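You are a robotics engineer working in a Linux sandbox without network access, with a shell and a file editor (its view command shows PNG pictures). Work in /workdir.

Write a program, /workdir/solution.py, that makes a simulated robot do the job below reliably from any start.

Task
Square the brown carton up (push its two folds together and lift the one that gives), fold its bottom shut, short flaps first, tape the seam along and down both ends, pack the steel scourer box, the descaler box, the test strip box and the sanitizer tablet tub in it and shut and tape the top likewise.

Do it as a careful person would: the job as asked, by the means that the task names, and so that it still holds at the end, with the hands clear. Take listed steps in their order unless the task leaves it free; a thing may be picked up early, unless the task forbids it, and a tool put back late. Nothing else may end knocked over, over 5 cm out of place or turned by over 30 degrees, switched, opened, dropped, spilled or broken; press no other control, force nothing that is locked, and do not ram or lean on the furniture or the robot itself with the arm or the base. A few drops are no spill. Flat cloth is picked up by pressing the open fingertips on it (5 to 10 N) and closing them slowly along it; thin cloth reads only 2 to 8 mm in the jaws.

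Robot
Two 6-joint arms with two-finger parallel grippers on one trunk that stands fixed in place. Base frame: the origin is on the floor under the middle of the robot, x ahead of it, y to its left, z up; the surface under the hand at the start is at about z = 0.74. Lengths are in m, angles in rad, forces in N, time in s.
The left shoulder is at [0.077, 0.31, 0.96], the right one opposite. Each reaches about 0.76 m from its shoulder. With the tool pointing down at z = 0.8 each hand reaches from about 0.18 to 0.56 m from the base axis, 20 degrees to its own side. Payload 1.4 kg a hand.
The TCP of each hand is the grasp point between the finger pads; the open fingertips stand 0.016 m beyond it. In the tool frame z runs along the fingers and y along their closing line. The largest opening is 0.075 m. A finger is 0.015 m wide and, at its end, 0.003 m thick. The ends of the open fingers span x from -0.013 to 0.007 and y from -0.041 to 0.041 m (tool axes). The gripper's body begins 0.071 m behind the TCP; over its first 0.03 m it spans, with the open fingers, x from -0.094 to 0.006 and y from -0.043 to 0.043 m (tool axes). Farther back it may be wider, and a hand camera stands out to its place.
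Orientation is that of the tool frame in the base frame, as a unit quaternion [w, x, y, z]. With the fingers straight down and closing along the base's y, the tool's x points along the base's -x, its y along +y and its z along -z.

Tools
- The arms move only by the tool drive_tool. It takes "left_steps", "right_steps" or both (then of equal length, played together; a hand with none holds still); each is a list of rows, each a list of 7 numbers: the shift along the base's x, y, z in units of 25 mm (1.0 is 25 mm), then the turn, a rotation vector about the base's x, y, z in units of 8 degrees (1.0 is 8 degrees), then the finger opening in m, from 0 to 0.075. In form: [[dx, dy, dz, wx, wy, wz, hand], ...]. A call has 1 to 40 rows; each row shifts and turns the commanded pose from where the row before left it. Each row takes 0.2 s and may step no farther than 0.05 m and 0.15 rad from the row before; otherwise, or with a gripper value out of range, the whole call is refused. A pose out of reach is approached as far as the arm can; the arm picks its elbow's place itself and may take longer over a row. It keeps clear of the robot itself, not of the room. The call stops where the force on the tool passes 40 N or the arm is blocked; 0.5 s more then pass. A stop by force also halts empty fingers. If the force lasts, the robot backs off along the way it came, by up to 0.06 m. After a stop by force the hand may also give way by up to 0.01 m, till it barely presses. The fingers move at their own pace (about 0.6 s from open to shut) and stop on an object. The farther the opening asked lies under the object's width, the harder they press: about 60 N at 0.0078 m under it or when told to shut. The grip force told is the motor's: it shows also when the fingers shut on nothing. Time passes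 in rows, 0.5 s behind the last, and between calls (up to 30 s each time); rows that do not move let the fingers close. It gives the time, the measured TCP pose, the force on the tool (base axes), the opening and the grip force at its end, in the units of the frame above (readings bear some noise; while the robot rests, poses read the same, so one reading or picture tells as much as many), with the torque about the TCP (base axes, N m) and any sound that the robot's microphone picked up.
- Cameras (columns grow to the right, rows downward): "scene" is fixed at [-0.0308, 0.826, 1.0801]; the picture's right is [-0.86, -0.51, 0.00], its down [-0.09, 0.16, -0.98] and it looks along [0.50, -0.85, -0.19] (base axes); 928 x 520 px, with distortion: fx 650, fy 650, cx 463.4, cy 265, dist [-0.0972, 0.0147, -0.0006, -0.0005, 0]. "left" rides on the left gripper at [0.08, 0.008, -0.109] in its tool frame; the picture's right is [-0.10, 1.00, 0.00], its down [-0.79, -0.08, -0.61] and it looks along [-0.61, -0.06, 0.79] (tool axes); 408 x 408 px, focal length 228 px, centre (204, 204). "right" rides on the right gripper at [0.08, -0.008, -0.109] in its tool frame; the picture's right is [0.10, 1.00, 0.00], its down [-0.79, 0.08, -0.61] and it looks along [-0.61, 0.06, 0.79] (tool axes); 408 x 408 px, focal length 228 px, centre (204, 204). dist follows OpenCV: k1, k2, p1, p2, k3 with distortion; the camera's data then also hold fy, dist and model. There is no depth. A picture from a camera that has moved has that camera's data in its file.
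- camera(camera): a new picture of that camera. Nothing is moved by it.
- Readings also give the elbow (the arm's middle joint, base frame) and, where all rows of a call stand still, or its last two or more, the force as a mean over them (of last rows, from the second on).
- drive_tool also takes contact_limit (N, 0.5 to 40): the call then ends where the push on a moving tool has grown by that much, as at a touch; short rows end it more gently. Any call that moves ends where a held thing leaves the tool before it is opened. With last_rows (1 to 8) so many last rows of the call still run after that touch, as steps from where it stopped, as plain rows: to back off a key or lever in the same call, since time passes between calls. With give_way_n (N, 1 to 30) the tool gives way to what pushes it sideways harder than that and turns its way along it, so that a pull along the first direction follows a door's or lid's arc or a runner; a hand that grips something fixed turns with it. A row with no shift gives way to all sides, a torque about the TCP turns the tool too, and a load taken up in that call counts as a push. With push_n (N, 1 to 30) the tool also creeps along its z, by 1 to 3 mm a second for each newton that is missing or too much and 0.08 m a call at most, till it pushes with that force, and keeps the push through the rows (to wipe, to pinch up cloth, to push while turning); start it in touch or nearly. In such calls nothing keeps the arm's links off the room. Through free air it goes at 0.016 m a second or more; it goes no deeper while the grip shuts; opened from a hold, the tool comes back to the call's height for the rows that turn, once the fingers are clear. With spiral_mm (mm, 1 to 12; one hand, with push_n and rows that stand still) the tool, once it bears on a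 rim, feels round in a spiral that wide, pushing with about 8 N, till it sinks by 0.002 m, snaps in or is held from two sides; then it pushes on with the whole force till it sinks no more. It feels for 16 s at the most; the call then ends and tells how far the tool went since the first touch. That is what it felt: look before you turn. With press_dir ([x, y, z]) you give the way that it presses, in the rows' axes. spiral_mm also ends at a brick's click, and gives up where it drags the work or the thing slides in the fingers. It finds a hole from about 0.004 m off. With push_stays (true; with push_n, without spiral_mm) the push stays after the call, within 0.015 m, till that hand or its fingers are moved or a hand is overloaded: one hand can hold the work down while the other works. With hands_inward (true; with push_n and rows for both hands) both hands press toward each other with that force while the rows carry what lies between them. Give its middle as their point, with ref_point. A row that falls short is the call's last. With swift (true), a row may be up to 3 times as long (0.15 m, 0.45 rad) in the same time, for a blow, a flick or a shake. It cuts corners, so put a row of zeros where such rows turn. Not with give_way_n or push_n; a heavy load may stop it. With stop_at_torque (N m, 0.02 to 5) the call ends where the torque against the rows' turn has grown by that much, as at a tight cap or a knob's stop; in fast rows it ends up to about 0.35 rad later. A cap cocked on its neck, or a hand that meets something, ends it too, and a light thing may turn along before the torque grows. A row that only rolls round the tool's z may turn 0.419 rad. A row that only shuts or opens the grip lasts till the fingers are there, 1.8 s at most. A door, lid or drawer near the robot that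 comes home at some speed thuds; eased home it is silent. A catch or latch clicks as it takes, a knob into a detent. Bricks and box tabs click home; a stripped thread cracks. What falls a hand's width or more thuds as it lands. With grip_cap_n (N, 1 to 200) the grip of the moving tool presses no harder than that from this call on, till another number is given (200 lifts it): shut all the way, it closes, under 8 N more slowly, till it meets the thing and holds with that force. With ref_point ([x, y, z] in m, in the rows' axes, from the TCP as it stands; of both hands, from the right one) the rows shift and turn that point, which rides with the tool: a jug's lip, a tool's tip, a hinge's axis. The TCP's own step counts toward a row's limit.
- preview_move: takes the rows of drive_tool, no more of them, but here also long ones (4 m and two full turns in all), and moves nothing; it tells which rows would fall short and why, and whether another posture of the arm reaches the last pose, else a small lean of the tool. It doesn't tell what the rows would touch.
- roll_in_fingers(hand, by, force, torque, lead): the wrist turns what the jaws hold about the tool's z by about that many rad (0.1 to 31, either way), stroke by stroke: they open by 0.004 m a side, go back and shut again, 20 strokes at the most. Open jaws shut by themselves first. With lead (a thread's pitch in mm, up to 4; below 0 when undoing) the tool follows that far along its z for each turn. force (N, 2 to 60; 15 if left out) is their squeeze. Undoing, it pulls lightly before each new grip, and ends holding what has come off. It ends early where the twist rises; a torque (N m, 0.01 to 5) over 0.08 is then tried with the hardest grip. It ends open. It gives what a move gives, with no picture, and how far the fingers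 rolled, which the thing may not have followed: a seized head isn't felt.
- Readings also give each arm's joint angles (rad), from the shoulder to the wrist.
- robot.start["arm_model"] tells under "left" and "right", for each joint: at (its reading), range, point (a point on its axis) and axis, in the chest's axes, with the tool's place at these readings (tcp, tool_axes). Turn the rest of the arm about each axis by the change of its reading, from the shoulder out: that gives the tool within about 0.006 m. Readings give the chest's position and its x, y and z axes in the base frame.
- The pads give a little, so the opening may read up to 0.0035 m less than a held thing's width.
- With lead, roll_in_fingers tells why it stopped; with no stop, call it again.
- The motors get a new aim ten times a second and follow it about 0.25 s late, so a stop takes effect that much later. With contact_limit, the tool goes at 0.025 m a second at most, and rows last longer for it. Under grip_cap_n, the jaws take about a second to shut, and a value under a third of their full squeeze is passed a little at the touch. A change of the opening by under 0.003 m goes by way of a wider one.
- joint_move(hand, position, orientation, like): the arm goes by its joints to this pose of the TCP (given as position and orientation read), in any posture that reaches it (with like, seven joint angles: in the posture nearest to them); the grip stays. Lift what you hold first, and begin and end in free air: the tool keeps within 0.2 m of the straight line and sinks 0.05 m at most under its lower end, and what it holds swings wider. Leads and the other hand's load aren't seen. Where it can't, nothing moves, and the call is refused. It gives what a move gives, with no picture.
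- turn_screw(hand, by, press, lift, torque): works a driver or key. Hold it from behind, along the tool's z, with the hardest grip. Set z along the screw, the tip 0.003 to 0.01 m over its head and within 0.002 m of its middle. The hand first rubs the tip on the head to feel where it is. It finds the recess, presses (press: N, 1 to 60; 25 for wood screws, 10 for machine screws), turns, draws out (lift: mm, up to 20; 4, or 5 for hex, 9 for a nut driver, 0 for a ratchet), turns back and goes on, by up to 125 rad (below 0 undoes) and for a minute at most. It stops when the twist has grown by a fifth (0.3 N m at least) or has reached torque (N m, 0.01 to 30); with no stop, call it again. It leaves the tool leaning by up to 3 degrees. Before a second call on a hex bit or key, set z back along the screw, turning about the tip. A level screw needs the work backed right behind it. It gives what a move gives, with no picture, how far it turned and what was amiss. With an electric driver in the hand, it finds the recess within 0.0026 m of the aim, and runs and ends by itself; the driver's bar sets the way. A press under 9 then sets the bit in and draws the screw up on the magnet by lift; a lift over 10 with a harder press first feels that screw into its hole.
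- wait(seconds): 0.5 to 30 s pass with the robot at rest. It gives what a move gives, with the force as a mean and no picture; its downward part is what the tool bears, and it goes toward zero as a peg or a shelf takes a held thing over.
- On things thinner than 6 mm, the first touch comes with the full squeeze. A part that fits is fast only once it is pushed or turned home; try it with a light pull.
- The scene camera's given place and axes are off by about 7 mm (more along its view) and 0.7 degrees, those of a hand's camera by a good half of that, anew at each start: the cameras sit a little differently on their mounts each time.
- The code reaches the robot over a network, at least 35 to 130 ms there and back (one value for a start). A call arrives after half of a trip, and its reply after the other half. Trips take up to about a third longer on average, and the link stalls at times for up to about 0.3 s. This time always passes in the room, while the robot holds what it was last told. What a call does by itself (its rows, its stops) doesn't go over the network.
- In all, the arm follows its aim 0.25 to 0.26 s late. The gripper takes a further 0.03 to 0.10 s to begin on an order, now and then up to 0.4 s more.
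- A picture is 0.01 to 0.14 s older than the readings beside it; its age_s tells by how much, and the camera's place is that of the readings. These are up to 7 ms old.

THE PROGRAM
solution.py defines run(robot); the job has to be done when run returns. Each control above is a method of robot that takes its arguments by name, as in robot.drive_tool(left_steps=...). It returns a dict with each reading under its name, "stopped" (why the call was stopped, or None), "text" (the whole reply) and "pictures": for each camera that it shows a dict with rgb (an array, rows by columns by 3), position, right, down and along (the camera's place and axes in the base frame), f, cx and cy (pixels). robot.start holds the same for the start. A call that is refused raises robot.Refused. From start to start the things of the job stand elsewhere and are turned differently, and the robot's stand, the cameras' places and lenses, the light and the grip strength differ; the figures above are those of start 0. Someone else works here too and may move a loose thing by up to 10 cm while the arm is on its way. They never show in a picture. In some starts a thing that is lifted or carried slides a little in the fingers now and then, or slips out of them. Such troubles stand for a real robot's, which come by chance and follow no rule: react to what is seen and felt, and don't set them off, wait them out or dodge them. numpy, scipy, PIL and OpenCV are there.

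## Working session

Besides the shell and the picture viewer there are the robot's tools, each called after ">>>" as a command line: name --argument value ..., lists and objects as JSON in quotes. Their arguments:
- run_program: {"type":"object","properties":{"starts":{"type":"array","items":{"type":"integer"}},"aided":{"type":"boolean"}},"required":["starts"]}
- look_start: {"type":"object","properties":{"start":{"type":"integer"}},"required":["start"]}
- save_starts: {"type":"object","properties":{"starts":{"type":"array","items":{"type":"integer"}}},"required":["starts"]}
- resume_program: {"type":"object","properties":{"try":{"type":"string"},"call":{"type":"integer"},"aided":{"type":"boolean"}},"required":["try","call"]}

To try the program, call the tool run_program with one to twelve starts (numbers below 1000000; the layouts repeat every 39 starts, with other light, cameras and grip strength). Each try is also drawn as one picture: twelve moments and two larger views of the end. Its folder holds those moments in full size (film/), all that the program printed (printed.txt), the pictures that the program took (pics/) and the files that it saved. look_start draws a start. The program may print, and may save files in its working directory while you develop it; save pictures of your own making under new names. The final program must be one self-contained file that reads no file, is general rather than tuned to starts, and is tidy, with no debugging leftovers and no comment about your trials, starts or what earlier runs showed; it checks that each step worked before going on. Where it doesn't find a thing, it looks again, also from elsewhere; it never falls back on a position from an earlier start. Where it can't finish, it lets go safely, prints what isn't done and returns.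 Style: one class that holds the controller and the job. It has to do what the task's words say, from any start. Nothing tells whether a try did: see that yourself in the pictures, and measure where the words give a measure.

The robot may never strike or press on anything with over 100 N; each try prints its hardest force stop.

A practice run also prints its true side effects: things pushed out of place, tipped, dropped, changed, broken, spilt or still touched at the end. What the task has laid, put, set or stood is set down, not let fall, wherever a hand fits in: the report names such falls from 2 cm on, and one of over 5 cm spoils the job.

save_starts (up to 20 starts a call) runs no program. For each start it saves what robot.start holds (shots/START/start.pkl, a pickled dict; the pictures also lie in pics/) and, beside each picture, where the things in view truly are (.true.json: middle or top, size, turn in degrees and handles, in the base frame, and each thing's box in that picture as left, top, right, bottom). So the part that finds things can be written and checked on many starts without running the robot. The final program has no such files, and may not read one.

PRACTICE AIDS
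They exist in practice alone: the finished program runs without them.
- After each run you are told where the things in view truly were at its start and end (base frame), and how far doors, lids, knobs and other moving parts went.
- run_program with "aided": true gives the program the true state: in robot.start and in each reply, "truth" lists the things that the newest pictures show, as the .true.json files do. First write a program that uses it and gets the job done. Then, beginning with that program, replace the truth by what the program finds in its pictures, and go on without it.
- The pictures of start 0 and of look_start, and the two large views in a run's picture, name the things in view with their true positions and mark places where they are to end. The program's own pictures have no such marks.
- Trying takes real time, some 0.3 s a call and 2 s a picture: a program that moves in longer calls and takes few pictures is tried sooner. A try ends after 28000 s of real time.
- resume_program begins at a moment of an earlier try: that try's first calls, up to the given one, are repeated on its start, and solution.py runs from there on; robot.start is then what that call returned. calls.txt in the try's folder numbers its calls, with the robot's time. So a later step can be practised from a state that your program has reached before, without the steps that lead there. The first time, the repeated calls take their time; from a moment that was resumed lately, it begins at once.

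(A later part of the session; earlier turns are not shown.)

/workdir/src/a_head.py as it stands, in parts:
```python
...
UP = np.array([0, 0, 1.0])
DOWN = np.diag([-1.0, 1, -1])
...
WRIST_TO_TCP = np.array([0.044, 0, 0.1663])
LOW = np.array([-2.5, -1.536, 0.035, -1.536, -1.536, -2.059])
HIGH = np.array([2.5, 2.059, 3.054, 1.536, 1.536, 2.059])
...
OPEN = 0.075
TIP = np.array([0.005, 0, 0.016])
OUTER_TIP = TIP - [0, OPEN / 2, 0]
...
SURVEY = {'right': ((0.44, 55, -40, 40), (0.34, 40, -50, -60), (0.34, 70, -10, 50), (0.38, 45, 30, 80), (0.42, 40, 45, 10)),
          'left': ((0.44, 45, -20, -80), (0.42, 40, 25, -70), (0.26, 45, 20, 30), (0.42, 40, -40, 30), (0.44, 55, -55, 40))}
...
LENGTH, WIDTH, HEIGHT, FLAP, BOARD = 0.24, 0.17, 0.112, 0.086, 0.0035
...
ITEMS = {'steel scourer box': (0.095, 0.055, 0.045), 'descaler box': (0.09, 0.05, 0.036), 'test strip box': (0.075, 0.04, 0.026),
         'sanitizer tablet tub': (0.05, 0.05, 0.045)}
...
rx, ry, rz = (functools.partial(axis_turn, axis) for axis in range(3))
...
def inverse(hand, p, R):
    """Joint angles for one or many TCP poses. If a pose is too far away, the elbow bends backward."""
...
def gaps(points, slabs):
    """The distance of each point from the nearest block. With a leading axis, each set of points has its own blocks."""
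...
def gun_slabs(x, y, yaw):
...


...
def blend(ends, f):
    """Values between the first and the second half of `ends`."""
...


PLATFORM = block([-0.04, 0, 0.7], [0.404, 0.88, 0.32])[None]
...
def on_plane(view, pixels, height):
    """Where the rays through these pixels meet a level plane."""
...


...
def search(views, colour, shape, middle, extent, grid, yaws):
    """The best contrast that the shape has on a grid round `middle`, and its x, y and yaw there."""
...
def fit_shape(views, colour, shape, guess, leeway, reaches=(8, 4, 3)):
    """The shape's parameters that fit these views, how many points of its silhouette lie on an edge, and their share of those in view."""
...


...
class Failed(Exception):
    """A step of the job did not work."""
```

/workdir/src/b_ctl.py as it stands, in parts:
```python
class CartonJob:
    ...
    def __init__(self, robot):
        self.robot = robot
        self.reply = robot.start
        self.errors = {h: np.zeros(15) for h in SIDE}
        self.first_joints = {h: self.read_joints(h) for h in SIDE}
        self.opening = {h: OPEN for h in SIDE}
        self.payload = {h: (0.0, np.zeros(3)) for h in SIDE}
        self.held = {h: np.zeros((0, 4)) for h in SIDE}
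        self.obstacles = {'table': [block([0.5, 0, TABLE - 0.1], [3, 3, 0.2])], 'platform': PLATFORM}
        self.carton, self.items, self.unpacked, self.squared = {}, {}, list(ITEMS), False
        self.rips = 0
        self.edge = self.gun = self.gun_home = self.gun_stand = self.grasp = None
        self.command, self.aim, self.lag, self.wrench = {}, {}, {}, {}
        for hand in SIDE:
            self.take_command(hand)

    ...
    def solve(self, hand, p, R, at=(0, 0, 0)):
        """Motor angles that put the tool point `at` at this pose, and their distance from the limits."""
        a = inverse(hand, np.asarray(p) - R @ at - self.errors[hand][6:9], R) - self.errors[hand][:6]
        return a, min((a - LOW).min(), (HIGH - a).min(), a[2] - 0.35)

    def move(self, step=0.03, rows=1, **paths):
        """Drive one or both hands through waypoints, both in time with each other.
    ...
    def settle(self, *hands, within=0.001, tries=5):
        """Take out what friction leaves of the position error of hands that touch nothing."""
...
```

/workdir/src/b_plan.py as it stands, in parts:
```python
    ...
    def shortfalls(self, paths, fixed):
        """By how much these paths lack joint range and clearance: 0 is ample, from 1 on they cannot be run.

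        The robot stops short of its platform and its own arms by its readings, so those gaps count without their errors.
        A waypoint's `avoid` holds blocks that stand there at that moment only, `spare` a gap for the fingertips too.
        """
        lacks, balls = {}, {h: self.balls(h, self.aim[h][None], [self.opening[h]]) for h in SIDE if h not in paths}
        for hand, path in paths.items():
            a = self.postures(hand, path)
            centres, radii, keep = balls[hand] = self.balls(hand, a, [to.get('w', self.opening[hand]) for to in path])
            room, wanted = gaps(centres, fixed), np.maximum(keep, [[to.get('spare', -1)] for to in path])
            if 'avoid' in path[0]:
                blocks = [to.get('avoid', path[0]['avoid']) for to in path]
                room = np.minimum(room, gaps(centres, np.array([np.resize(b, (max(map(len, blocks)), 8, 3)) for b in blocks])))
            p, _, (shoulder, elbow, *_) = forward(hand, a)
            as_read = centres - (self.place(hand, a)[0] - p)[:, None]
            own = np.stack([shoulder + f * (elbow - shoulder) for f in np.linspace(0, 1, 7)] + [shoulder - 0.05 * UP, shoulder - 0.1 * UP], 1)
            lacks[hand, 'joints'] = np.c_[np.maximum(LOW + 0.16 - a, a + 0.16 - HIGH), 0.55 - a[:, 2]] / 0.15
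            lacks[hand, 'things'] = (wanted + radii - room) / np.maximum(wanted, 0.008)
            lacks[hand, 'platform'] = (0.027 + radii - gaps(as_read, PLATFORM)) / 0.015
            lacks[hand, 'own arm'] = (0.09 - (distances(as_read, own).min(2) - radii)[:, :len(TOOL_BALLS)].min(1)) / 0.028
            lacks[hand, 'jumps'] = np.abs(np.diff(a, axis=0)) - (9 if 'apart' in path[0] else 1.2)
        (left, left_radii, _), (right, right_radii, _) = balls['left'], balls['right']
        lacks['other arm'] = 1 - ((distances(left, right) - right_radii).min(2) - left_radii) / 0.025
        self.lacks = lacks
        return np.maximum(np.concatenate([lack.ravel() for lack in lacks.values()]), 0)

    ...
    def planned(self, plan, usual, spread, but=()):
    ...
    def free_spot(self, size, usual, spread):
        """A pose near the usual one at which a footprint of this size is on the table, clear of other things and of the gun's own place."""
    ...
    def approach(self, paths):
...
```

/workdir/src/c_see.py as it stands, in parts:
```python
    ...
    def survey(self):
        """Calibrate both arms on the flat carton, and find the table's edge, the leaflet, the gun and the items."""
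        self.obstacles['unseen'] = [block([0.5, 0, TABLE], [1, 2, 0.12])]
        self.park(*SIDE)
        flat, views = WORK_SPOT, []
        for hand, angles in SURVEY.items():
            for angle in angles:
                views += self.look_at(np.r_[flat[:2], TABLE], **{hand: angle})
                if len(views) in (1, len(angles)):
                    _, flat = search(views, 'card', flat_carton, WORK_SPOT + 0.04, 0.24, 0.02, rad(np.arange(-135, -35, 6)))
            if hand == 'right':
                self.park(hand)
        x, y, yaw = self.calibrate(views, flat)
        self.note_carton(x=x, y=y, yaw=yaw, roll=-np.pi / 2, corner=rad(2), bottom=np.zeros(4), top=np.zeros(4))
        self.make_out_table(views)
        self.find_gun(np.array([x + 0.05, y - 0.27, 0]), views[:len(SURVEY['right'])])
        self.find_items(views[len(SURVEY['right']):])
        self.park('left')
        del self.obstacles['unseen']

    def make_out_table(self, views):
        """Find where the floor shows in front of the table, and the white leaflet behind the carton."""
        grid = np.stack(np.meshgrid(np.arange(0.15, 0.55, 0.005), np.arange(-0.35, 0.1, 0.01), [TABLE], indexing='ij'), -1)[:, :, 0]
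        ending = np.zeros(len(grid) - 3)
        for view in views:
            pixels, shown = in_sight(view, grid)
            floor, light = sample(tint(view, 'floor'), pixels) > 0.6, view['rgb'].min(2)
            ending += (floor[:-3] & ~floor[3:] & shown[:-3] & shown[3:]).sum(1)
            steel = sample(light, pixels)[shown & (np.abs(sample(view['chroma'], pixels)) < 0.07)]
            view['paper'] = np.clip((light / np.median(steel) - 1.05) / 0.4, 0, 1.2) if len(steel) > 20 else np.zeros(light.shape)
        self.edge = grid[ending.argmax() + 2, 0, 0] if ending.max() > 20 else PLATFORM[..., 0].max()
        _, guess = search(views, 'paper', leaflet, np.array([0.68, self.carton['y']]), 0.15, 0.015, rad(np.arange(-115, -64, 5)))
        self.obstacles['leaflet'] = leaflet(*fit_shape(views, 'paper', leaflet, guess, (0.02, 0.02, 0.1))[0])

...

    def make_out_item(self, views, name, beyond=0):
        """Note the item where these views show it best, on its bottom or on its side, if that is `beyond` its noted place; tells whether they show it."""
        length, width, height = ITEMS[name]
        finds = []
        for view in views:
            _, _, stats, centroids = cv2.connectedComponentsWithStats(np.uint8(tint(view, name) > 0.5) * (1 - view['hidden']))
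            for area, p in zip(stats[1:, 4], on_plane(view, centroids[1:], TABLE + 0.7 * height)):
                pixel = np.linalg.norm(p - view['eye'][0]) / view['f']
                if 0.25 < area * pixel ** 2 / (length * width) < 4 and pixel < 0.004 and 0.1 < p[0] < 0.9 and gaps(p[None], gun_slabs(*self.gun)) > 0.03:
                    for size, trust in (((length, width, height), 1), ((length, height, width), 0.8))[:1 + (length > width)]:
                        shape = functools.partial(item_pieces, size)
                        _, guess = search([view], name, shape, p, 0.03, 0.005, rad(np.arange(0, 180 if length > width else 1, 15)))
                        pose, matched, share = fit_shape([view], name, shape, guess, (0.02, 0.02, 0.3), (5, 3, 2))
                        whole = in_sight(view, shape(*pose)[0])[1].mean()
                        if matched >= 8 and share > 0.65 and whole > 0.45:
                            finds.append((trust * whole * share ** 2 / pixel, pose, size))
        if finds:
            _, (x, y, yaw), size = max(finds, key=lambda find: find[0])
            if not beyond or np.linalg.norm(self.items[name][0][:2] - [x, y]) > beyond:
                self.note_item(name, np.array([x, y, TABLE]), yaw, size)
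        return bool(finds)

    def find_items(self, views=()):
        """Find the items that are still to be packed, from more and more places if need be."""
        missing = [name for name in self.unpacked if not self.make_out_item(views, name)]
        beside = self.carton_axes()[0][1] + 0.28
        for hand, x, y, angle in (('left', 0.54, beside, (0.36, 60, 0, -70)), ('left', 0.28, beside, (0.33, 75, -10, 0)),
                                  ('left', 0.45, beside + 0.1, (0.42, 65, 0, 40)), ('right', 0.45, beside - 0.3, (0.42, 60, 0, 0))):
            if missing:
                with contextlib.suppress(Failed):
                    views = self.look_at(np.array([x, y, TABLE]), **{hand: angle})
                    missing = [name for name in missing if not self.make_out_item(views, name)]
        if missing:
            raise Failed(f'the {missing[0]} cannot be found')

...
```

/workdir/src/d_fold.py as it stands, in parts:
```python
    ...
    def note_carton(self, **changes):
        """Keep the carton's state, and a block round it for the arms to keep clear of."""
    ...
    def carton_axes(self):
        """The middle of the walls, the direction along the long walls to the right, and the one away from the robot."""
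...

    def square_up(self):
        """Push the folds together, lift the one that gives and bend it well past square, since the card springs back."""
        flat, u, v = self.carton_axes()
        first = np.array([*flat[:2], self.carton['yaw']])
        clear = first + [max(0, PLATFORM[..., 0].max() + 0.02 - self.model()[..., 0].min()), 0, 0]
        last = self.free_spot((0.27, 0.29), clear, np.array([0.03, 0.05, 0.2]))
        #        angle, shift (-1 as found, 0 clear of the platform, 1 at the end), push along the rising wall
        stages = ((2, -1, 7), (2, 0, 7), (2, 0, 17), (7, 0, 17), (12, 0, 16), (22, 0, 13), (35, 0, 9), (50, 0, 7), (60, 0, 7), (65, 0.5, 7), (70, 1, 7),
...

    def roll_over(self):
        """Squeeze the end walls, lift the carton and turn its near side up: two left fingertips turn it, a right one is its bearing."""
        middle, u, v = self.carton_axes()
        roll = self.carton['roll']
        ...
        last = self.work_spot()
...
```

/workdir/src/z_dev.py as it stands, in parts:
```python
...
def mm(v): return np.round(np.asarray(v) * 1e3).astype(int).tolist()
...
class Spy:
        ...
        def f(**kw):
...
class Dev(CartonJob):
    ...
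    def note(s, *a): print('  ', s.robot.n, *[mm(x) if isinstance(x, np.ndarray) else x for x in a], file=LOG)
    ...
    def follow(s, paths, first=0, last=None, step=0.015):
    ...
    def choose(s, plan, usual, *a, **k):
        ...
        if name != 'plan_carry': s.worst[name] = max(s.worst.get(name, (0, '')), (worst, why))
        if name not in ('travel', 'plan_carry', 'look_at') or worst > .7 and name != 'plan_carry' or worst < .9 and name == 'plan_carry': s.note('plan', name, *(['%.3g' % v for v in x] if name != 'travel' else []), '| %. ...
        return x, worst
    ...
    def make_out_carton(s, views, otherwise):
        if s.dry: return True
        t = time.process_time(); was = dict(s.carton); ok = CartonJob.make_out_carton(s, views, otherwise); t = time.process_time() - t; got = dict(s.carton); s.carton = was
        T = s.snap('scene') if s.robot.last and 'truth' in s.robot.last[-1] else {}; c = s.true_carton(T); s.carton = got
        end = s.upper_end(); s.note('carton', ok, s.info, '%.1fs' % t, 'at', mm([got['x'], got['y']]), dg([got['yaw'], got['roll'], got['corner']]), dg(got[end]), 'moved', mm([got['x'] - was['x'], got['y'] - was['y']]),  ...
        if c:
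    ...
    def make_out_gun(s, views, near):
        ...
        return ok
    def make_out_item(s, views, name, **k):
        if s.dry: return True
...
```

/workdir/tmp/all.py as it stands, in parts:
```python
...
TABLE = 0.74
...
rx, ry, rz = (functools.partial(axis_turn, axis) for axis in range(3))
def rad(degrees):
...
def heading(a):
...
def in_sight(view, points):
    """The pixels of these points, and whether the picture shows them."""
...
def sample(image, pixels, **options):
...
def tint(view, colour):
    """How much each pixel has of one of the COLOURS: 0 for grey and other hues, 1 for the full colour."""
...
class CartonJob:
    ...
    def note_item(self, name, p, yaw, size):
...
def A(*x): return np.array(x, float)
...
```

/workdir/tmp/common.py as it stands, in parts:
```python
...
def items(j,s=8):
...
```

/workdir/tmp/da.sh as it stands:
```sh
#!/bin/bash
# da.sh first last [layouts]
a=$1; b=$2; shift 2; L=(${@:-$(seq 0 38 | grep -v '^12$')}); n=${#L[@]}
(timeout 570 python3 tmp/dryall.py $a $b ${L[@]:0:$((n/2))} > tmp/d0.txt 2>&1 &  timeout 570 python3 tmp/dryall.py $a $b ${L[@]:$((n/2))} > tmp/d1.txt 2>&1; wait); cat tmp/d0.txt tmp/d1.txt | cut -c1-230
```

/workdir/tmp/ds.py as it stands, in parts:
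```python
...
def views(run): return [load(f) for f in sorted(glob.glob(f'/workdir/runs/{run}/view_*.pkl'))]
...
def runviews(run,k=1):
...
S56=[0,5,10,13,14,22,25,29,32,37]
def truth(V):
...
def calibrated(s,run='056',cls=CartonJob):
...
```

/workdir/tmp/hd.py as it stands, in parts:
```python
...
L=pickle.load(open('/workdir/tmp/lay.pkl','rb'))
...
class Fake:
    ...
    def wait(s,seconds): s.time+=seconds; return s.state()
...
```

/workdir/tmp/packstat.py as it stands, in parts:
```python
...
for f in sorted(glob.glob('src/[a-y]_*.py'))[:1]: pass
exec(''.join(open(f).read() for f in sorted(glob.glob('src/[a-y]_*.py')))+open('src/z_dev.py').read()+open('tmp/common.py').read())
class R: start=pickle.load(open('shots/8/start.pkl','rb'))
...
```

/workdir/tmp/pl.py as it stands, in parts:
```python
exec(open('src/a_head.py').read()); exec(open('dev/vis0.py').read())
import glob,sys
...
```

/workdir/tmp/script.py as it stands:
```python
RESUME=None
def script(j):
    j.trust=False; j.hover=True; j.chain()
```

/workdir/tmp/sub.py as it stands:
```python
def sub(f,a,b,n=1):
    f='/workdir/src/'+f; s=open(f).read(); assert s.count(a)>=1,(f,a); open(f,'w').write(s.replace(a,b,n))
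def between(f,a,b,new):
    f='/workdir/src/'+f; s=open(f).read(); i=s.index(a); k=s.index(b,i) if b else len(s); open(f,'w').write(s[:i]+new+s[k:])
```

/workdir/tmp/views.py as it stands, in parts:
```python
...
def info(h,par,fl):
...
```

View /workdir/tmp/o.png

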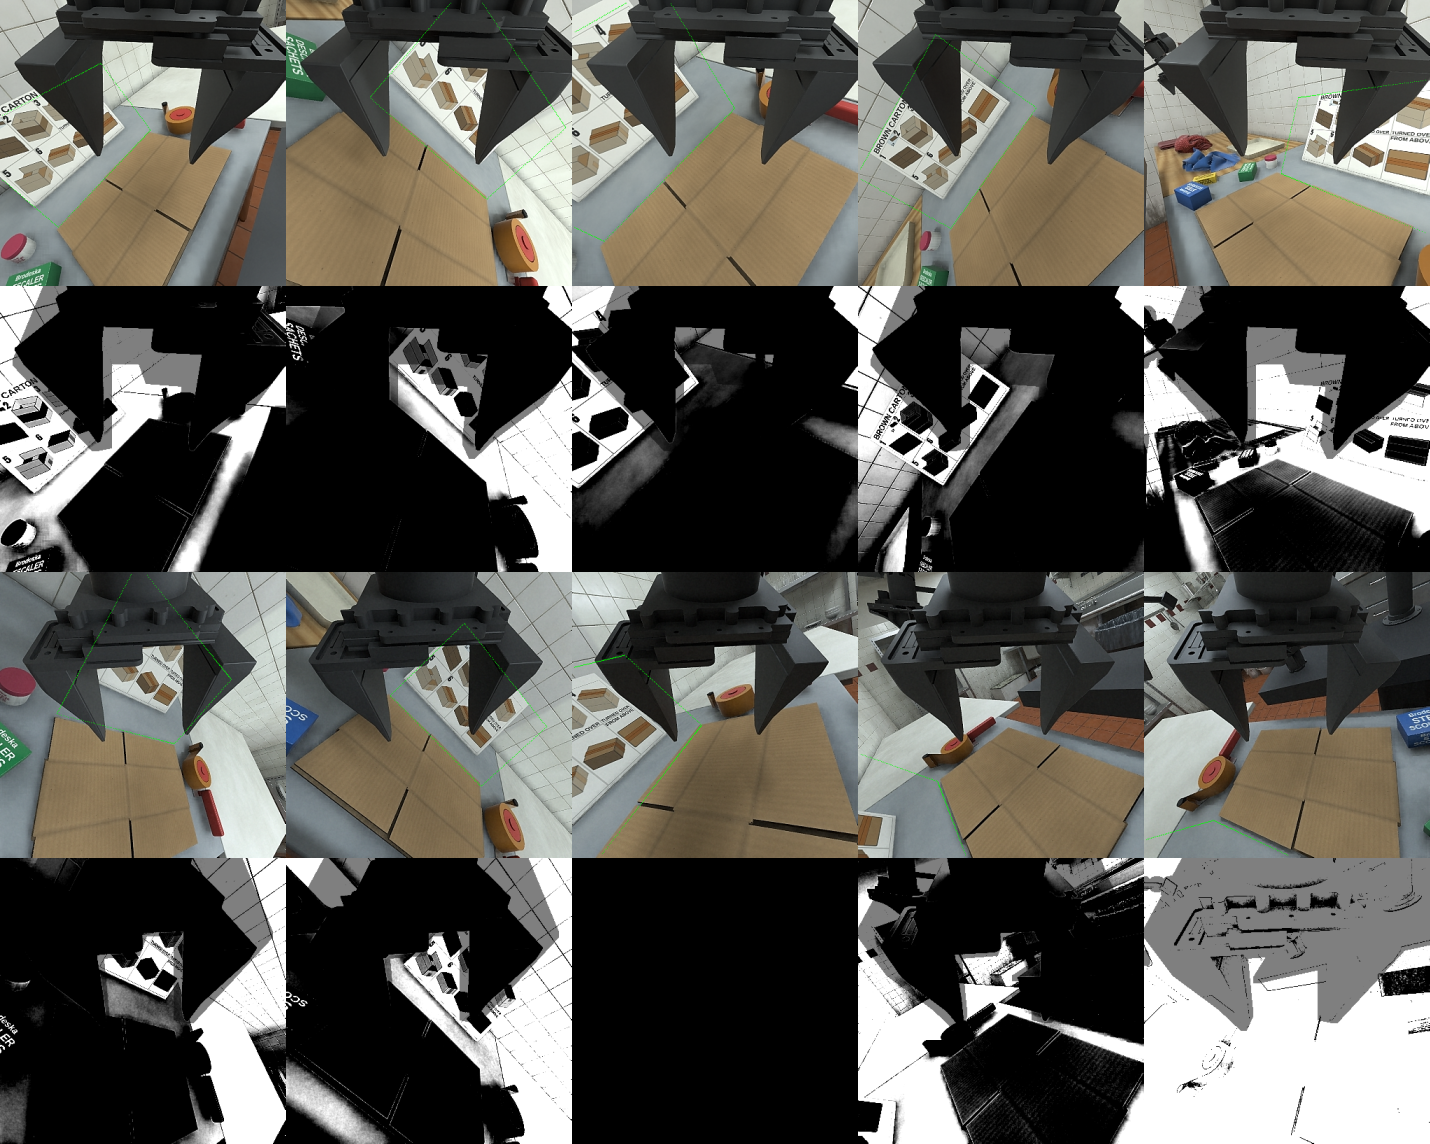

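```bash
cd /workdir && cat > tmp/t1.py <<'E'
exec(open('/workdir/tmp/ds.py').read())
sets=[(s,)+calibrated(s)[:2] for s in S56]+[(s,)+runviews(f'057_start{s}') for s in (8,5,29)]
for k,(s,j,V) in enumerate(sets):
    V=V[:10] if k>9 else V[:5]+V[6:11]; f=A(*L[s]['m'][:2],rad(L[s]['yaw'])); T=truth(V); tl=T.get('carton leaflet')
    if not tl: continue
    yaw=rad(tl['yaw']); foot=A(*tl['centre'][:2],TABLE)-.0875*heading(yaw+np.pi/2); out=[]
    for v in V:
        px,sh=in_sight(v,foot+np.linspace(-.2,.2,40)[:,None]*heading(yaw)+.008*(rz(yaw)@rx(rad(64)))[:,1]); px2,sh2=in_sight(v,foot+np.linspace(-.2,.2,40)[:,None]*heading(yaw)-.02*heading(yaw+np.pi/2))
        card=np.median(v['rgb'].mean(2)[(tint(v,'card')>.6)&(v['hidden']==0)]); li=v['rgb'].min(2)
        if (sh&sh2).sum()>8: out.append('%.2f/%.2f'%(np.median(sample(li,px)[sh&sh2])/card,np.median(sample(li,px2)[sh&sh2])/card))
    print(s,*out)
E
python3 tmp/t1.py
```

```text
10 1.64/1.17 1.62/1.18 1.50/1.12 1.44/1.06 1.55/1.13 1.70/1.04 1.52/1.10 1.77/1.29 1.72/1.15
13 1.79/1.16 1.85/1.20 1.46/1.16 1.50/1.14 1.61/1.10 1.77/1.05 1.66/1.17 1.67/1.30
22 1.59/1.18 1.80/1.25 1.62/1.14 1.56/1.19 1.53/1.17 1.55/1.01 1.48/1.05 1.80/1.31 1.69/1.22
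8 1.55/1.17 1.84/1.27 1.58/1.14 1.50/1.07 1.71/1.19 1.67/1.01 1.65/1.09 1.72/1.23 1.71/1.08
29 1.60/1.19 1.62/1.11 1.43/0.95 1.30/0.97 1.51/1.05 1.50/0.99 1.48/1.05 1.62/1.20 1.48/1.12 1.68/1.04
```

```bash
cd /workdir && python3 - <<'E'
exec(open('tmp/sub.py').read())
F='d_fold.py'
between(F,"    def square_up","    def roll_over",'''    def plan_squaring(self, last, but):
        """A left fingertip lies against the left fold, the outer right one in the notch of the right fold, which it takes round to `last`."""
        first, start = np.array([self.carton[key] for key in ('x', 'y', 'yaw')]), self.carton['corner']
        clear = first + [max(0, PLATFORM[..., 0].max() + 0.02 - self.model()[..., 0].min()), 0, 0]
        #        angle, shift (-1 as found, 0 clear of the platform, 1 at the end), most push along the rising wall
        stages = ((0, -1, 7), (0, 0, 7), *((angle, 0, 20) for angle in (0, 7, 12, 22, 35, 50, 60)), (65, 0.5, 7), (70, 1, 7),
                  *((angle, 1, 7) for angle in (80, 92, 103, 113, 123, 131)), (120, 1, 2), (107, 1, 2), (95, 1, 2))
        model = functools.cache(self.model)

        def plan(along, away, *lean):
            paths = dict(left=[], right=[])
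            for angle, shift, most in stages:
                t, share = max(rad(angle), start), max(shift, 0)
                x, y, yaw = first if shift < 0 else clear + share * (last - clear)
                u, v = heading(yaw), heading(yaw + np.pi / 2)
                fold = np.array([x, y, TABLE]) - (LENGTH + (1 - share) * WIDTH * np.cos(start)) / 2 * u
                wall, way = np.cos(t) * u + np.sin(t) * UP, np.cos(t) * UP - np.sin(t) * u
                push = min(most, np.interp(t, rad([7, 12, 22, 35, 50]), [19, 17, 13, 9, 7]))
                force = (0.6 + 1.5 * min(t, 1)) * min(1, push / 7) * way - push * wall
                x, y, _ = fold + (LENGTH * u + WIDTH * wall) / 2
                there = model(x=x, y=y, yaw=yaw, corner=t)
                leans = (*blend(lean[:6], share), *blend(lean[6:], min(t / rad(90), 1)), 20)
                R = [rz(yaw + np.pi / 2 + rad(swing)) @ rx(rad(over)) @ ry(-rad(tilt)) @ DOWN for swing, tilt, over in np.reshape(leans, (2, 3))]
                left = dict(p=fold + along * v + (0.012 * share - 0.002) * UP - 0.003 * u, R=R[0], w=0, at=TIP, avoid=there,
                            F=-0.9 * (force @ u) * u - 3 * (1 - share) * UP)
                right = dict(p=fold + along * v + (LENGTH - 0.004) * u + (WIDTH - 0.004) * wall + 0.004 * UP, R=R[1], w=OPEN, at=OUTER_TIP, F=force)
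                if not paths['left']:
                    for hand, to, out in (('left', left, -0.005 * u), ('right', right, 0.024 * wall)):
                        paths[hand] = [dict(to, p=to['p'] + out + lift * UP, F=np.zeros(3)) for lift in (0.05, 0)]
                if len(paths['left']) > 14:
                    left.update(p=fold + away * v - 0.17 * u + 0.09 * UP, F=np.zeros(3))
                paths['left'].append(left)
                paths['right'].append(right)
            return paths

        return self.planned(plan, [0, -0.03] + [0, 22, -33] * 2 + [0, 5] * 2, [0.012, 0.03, 5, 16, 3, 15, 16, 8] + [8, 12] * 2, but)

    def square_up(self):
        """Push the folds together, lift the one that gives and bend it well past square, since the card springs back."""
        _, u, _ = self.carton_axes()
        start = self.carton['corner']
        last = self.free_spot((0.27, 0.29), np.array([self.carton[key] for key in ('x', 'y', 'yaw')]), np.array([0.03, 0.05, 0.2]))
        try:
            paths = self.plan_squaring(last, ['carton'])
        except Failed:
            paths = self.plan_squaring(last, ['carton', *ITEMS])
        self.approach(paths)
        wall, notch = np.cos(start) * u + np.sin(start) * UP, paths['right'][2]['p'] - 0.002 * UP
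        self.follow(paths, 1, 2, step=0.008)
        self.move(left=dict(F=-3 * UP, at=TIP))
        if start < rad(6):
            self.move(0.005, right=dict(p=np.r_[paths['right'][1]['p'][:2], TABLE - 0.006], at=OUTER_TIP))
            notch[2] = self.pose('right', OUTER_TIP)[0][2] + self.notch_height
        self.move(0.005, right=dict(p=notch + 0.012 * wall, at=OUTER_TIP))
        self.settle('right', within=0.0007)
        self.move(0.004, right=dict(p=notch - 0.008 * wall, at=OUTER_TIP))
        self.move(left=dict(F=paths['left'][2]['F'] * [0.7, 0.7, 1], at=TIP), right=dict(F=-6 * wall, at=OUTER_TIP))
        found = {hand: (self.pose(hand, path[2]['at'])[0] - path[2]['p']) * [1, 1, hand == 'right'] for hand, path in paths.items()}
        self.note('found', found['left'], found['right'], 'notch', notch - paths['right'][2]['p'])
        if (found['right'] - found['left']) @ wall < -0.015:
            self.notch_height -= 0.002
            raise Failed('the fingertip has passed over the fold')
        for hand, path in paths.items():
            for to in path:
                to['p'] = to['p'] + found[hand]
        self.follow(paths, 3, 6, step=0.005)
        self.follow(paths, 6, 9, step=0.008)
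        span = [(read('right', OUTER_TIP)[0] - read('left', TIP)[0]) @ u for read in (self.pose, self.aimed)]
        if span[0] - span[1] > 0.012:
            self.follow({hand: path[7:2:-1] for hand, path in paths.items()}, step=0.01)
            self.notch_height += 0.0015
            raise Failed('the fold does not give')
        for first, end in ((9, 12), (12, 15), (15, 19)):
            self.follow(paths, first, end, step=0.01)
        self.reply = self.robot.wait(seconds=8)
        self.follow(paths, 19)
        self.move(0.008, right=dict(p=paths['right'][-1]['p'] + 0.015 * heading(last[2]) + 0.035 * UP, F=np.zeros(3), at=OUTER_TIP))
        self.note_carton(x=last[0], y=last[1], yaw=last[2], corner=rad(88))

''')
C='b_ctl.py'
sub(C,"        self.rips = 0\n","        self.rips, self.notch_height = 0, 0.0115\n")
sub(C,'''        """Motor angles that put the tool point `at` at this pose, and their distance from the limits."""
        a = inverse(hand, np.asarray(p) - R @ at - self.errors[hand][6:9], R) - self.errors[hand][:6]
        return a, min((a - LOW).min(), (HIGH - a).min(), a[2] - 0.35)''','''        """Motor angles that put the tool point `at` at this pose, or just short of it, and their distance from the limits."""
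        a = inverse(hand, np.asarray(p) - R @ at - self.errors[hand][6:9], R) - self.errors[hand][:6]
        a += np.clip(LOW[2] + 0.1 - a[2], 0, 0.5) * np.array([0, -0.5, 1, -0.5, 0, 0])
        return a, min((a - LOW).min(), (HIGH - a).min())''')
sub('a_head.py',"LOW = np.array([-2.5, -1.536, 0.035,","LOW = np.array([-2.5, -1.536, 0.3,")
sub('b_plan.py',"np.c_[np.maximum(LOW + 0.16 - a, a + 0.16 - HIGH), 0.55 - a[:, 2]] / 0.15","np.c_[np.maximum(LOW + 0.16 - a, a + 0.16 - HIGH) / 0.15, (0.8 - a[:, 2]) / 0.4]")
S='c_see.py'
between(S,"            floor, light = sample","        self.edge =",'''            floor = sample(tint(view, 'floor'), pixels) > 0.6
            ending += (floor[:-3] & ~floor[3:] & shown[:-3] & shown[3:]).sum(1)
            card = view['rgb'][(tint(view, 'card') > 0.6) & (view['hidden'] == 0)]
            view['paper'] = np.clip((view['rgb'].min(2) / np.median(card.mean(1)) - 1.2) / 0.35, 0, 1.2) if len(card) else 0.0 * view['hidden']
''')
between(S,"    def make_out_item","    def find_items",'''    def make_out_item(self, views, name, beyond=0):
        """Note the item where these views show it best, if that is `beyond` its noted place; tells whether they show it."""
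        length, width, height = ITEMS[name]
        noted, finds = self.items.get(name), []
        lying = [((length, width, height), 1)] + [((length, height, width), 0.7)] * (length > width and noted is not None)
        for view in views:
            _, _, stats, centroids = cv2.connectedComponentsWithStats(np.uint8(tint(view, name) > 0.5) * (1 - view['hidden']))
            for area, p in zip(stats[1:, 4], on_plane(view, centroids[1:], TABLE + 0.7 * height)):
                pixel, moved = np.linalg.norm(p - view['eye'][0]) / view['f'], np.linalg.norm((p - noted[0])[:2]) if noted else np.inf
                if not (0.25 < area * pixel ** 2 / (length * width) < 4 and pixel < 0.003 and 0.1 < p[0] < 0.9):
                    continue
                if gaps(p[None], gun_slabs(*self.gun)) < 0.03 or beyond and moved > 0.15:
                    continue
                for size, trust in lying:
                    shape = functools.partial(item_pieces, size)
                    _, guess = search([view], name, shape, p, 0.03, 0.005, rad(np.arange(0, 180 if length > width else 1, 15)))
                    pose, matched, share = fit_shape([view], name, shape, guess, (0.02, 0.02, 0.3), (5, 3, 2))
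                    whole = in_sight(view, shape(*pose)[0])[1].mean()
                    if matched >= 8 and share > 0.65 and whole > (0.45 if moved < 0.04 else 0.8):
                        finds.append((trust * whole * share ** 2 / pixel / (1 + (moved > 0.15)), pose, size))
        if finds:
            _, (x, y, yaw), size = max(finds, key=lambda find: find[0])
            if not beyond or np.linalg.norm(noted[0][:2] - [x, y]) > beyond:
                self.note_item(name, np.array([x, y, TABLE]), yaw, size)
        return bool(finds)

''')
sub(S,"        self.find_items(views[len(SURVEY['right']):])\n","        self.find_items(views)\n")
sub('z_dev.py',"if s.dry: return True\n        t = time.process_time()","if s.dry: return True\n        t = time.process_time()")
sub('z_dev.py',"'carton', ok, s.info,","'carton', ok, int(s.info[0]), float(s.info[1]),")
sub('z_dev.py',"if name not in ('travel', 'plan_carry', 'look_at')","if name not in ('travel', 'plan_carry', 'look_at', 'hold_flaps', 'back_carton')")
E
cat > tmp/t1.py <<'E'
exec(open('/workdir/tmp/ds.py').read())
sets=[(s,)+calibrated(s)[:2] for s in S56]+[(s,)+runviews(f'057_start{s}') for s in (8,5,29)]
for k,(s,j,V) in enumerate(sets):
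    V=V[:10] if k>9 else V[:5]+V[6:11]; f=A(*L[s]['m'][:2],rad(L[s]['yaw'])); T=truth(V); tl=T.get('carton leaflet'); j.items={}
    j.note_carton(x=f[0],y=f[1],yaw=f[2],roll=-np.pi/2,corner=rad(2),bottom=np.zeros(4),top=np.zeros(4))
    j.make_out_table(V); lf=j.obstacles['leaflet'][0]; foot=lf[lf[:,2]<.75].mean(0)
    print(s,'edge %.3f'%j.edge,'leaf',mm(foot[:2]),mm((A(*tl['centre'])-.0875*heading(rad(tl['yaw']+90)))[:2]) if tl else '',end=' ')
    g=T['red tape gun']; g=A(*g['centre'][:2],rad(g['yaw'])); ok=j.make_out_gun(V[:5],A(f[0]+.05,f[1]-.27,0)); print('gun',((j.gun-g)*[1e3,1e3,57]).round() if ok else None,end=' ')
    for n in ITEMS:
        ok=j.make_out_item(V,n)
        if ok: p,yaw,sz=j.items[n]; print('|',mm((p-T[n]['centre'])[:2]),round((np.degrees(yaw)-T[n]['yaw']+90)%180-90) if sz[0]>sz[1] else '',end='')
        else: print('| none',end='')
    print()
E
python3 tmp/t1.py; tmp/da.sh 1 4
```

```text
0 edge 0.290 leaf [745, -205]  gun [ 1. 10.  1.] | [-2, 6] 0| [1, 12] -2| [0, 10] -1| [1, -4] 
5 edge 0.290 leaf [704, -223]  gun [-7. -3. -1.] | none| [3, -8] 3| [4, -3] 0| [6, -4] 
10 edge 0.195 leaf [636, -253] [636, -254] gun [3. 4. 0.] | [-4, 2] -5| [3, -1] -3| [-2, 8] 3| [5, 3] 
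13 edge 0.235 leaf [649, -206] [650, -207] gun [2. 4. 0.] | none| [-2, -2] 2| [-5, -3] 1| none
14 edge 0.162 leaf [617, -327]  gun [3. 0. 1.] | none| [3, -3] -2| [-6, 1] 3| [-3, 0] 
22 edge 0.162 leaf [577, -249] [575, -244] gun [ 7. -5. -0.] | none| [4, -3] 1| none| [7, 0] 
25 edge 0.190 leaf [632, -84]  gun [-2.  6. -2.] | [0, 16] -2| [9, 11] 0| [0, 5] -2| [5, 11] 
29 edge 0.290 leaf [772, -271]  gun [-0.  3. -0.] | [3, 0] -2| [4, 1] 0| [3, 5] 3| [10, 5] 
32 edge 0.190 leaf [604, -280]  gun [-7.  9. -3.] | [-3, 9] -1| [3, 1] -2| none| none
37 edge 0.240 leaf [716, -8]  gun [-2. -2. -1.] | none| [8, -3] -1| [10, -1] -2| [9, -3] 
8 edge 0.195 leaf [684, -243] [682, -245] 0 ok spot [399, -200] -74 3s sim 91
1 ok spot [390, -200] -74 4s sim 94
2 ok spot [390, -200] -74 6s sim 92
3 ok spot [390, -200] -74 6s sim 92 | plan_squaring 1.1 l things [2, 4] 1.1; l platform [2, 37] 0.8
4 ok spot [390, -200] -74 7s sim 93 | plan_squaring 2.1 l platform [1, 37] 2.1; l things [1, 6] 1.6
5 ok spot [396, -181] -78 2s sim 90
6 ok spot [390, -200] -74 2s sim 90
7 ok spot [390, -200] -74 3s sim 92
8 ok spot [390, -200] -74 3s sim 92
9 ok spot [390, -200] -74 3s sim 91
10 ok spot [390, -200] -74 3s sim 92
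11 ok spot [399, -200] -74 2s sim 90
13 ok spot [390, -200] -74 3s sim 92
14 ok spot [382, -216] -74 2s sim 99
15 ok spot [390, -200] -74 3s sim 92
16 ok spot [413, -226] -74 2s sim 92
17 ok spot [390, -200] -74 3s sim 97
18 ok spot [390, -200] -74 3s sim 92
19 ok spot [390, -200] -74 3s sim 92
20 ok spot [390, -200] -74 5s sim 91
21 ok spot [390, -200] -74 3s sim 92
22 ok spot [386, -200] -75 9s sim 100 | plan_squaring 1.2 l platform [1, 37] 1.2; l things [3, 10] 0.4
23 ok spot [390, -200] -74 3s sim 92
24 ok spot [390, -200] -74 3s sim 97
25 ok spot [386, -195] -75 3s sim 99
26 ok spot [390, -200] -74 3s sim 92
27 ok spot [377, -202] -73 3s sim 92
28 ok spot [390, -200] -74 2s sim 92
29 ok spot [399, -200] -74 3s sim 91
30 ok spot [390, -200] -74 3s sim 94
31 ok spot [390, -200] -74 4s sim 95
32 ok spot [390, -200] -74 3s sim 94
33 ok spot [390, -200] -74 3s sim 92
34 ok spot [381, -243] -75 4s sim 92
35 ok spot [386, -200] -75 3s sim 98
36 ok spot [390, -200] -74 6s sim 92 | plan_squaring 1.2 l things [1, 5] 1.2; l platform [0, 37] 1.1
37 ok spot [390, -200] -74 4s sim 92
38 ok spot [390, -200] -74 3s sim 92Traceback (most recent call last):
  File "/workdir/tmp/t1.py", line 8, in <module>
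    g=T['red tape gun']; g=A(*g['centre'][:2],rad(g['yaw'])); ok=j.make_out_gun(V[:5],A(f[0]+.05,f[1]-.27,0)); print('gun',((j.gun-g)*[1e3,1e3,57]).round() if ok else None,end=' ')
                                                                 ~~~~~~~~~~~~~~^^^^^^^^^^^^^^^^^^^^^^^^^^^^^^
  File "/workdir/tmp/all.py", line 854, in make_out_gun
    _, guess = search(views, 'gun', gun_reds, near, 0.14, 0.01, near[2] + rad(np.arange(-36, 37, 6)))
               ~~~~~~^^^^^^^^^^^^^^^^^^^^^^^^^^^^^^^^^^^^^^^^^^^^^^^^^^^^^^^^^^^^^^^^^^^^^^^^^^^^^^^^
  File "/workdir/tmp/all.py", line 380, in search
    scores = np.array([contrast(views, colour, shape(*middle[:2], yaw), shifts, grid) for yaw in yaws])
                       ~~~~~~~~^^^^^^^^^^^^^^^^^^^^^^^^^^^^^^^^^^^^^^^^^^^^^^^^^^^^^^
  File "/workdir/tmp/all.py", line 365, in contrast
    blurred = cv2.GaussianBlur(tint(view, colour), (0, 0), band / 2)
cv2.error: OpenCV(4.12.0) /io/opencv/modules/imgproc/src/smooth.dispatch.cpp:618: error: (-215:Assertion failed) !_src.empty() in function 'GaussianBlur'
```

```bash
cd /workdir && wc -l src/*.py && cat b.sh r.sh
```

```text
  445 src/a_head.py
  172 src/b_ctl.py
   95 src/b_plan.py
  240 src/c_see.py
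  234 src/d_fold.py
  129 src/e_tape.py
  138 src/f_pack.py
   84 src/g_job.py
  125 src/z_dev.py
 1662 total
#!/bin/bash
# ./b.sh <<E (RESUME=..., def script(j)) E  -> solution.py
cat > tmp/script.py; cat src/[a-z]_*.py tmp/script.py > solution.py; python3 -m py_compile solution.py
#!/bin/bash
cat src/[a-z]_*.py tmp/script.py > solution.py; python3 -m py_compile solution.py
```

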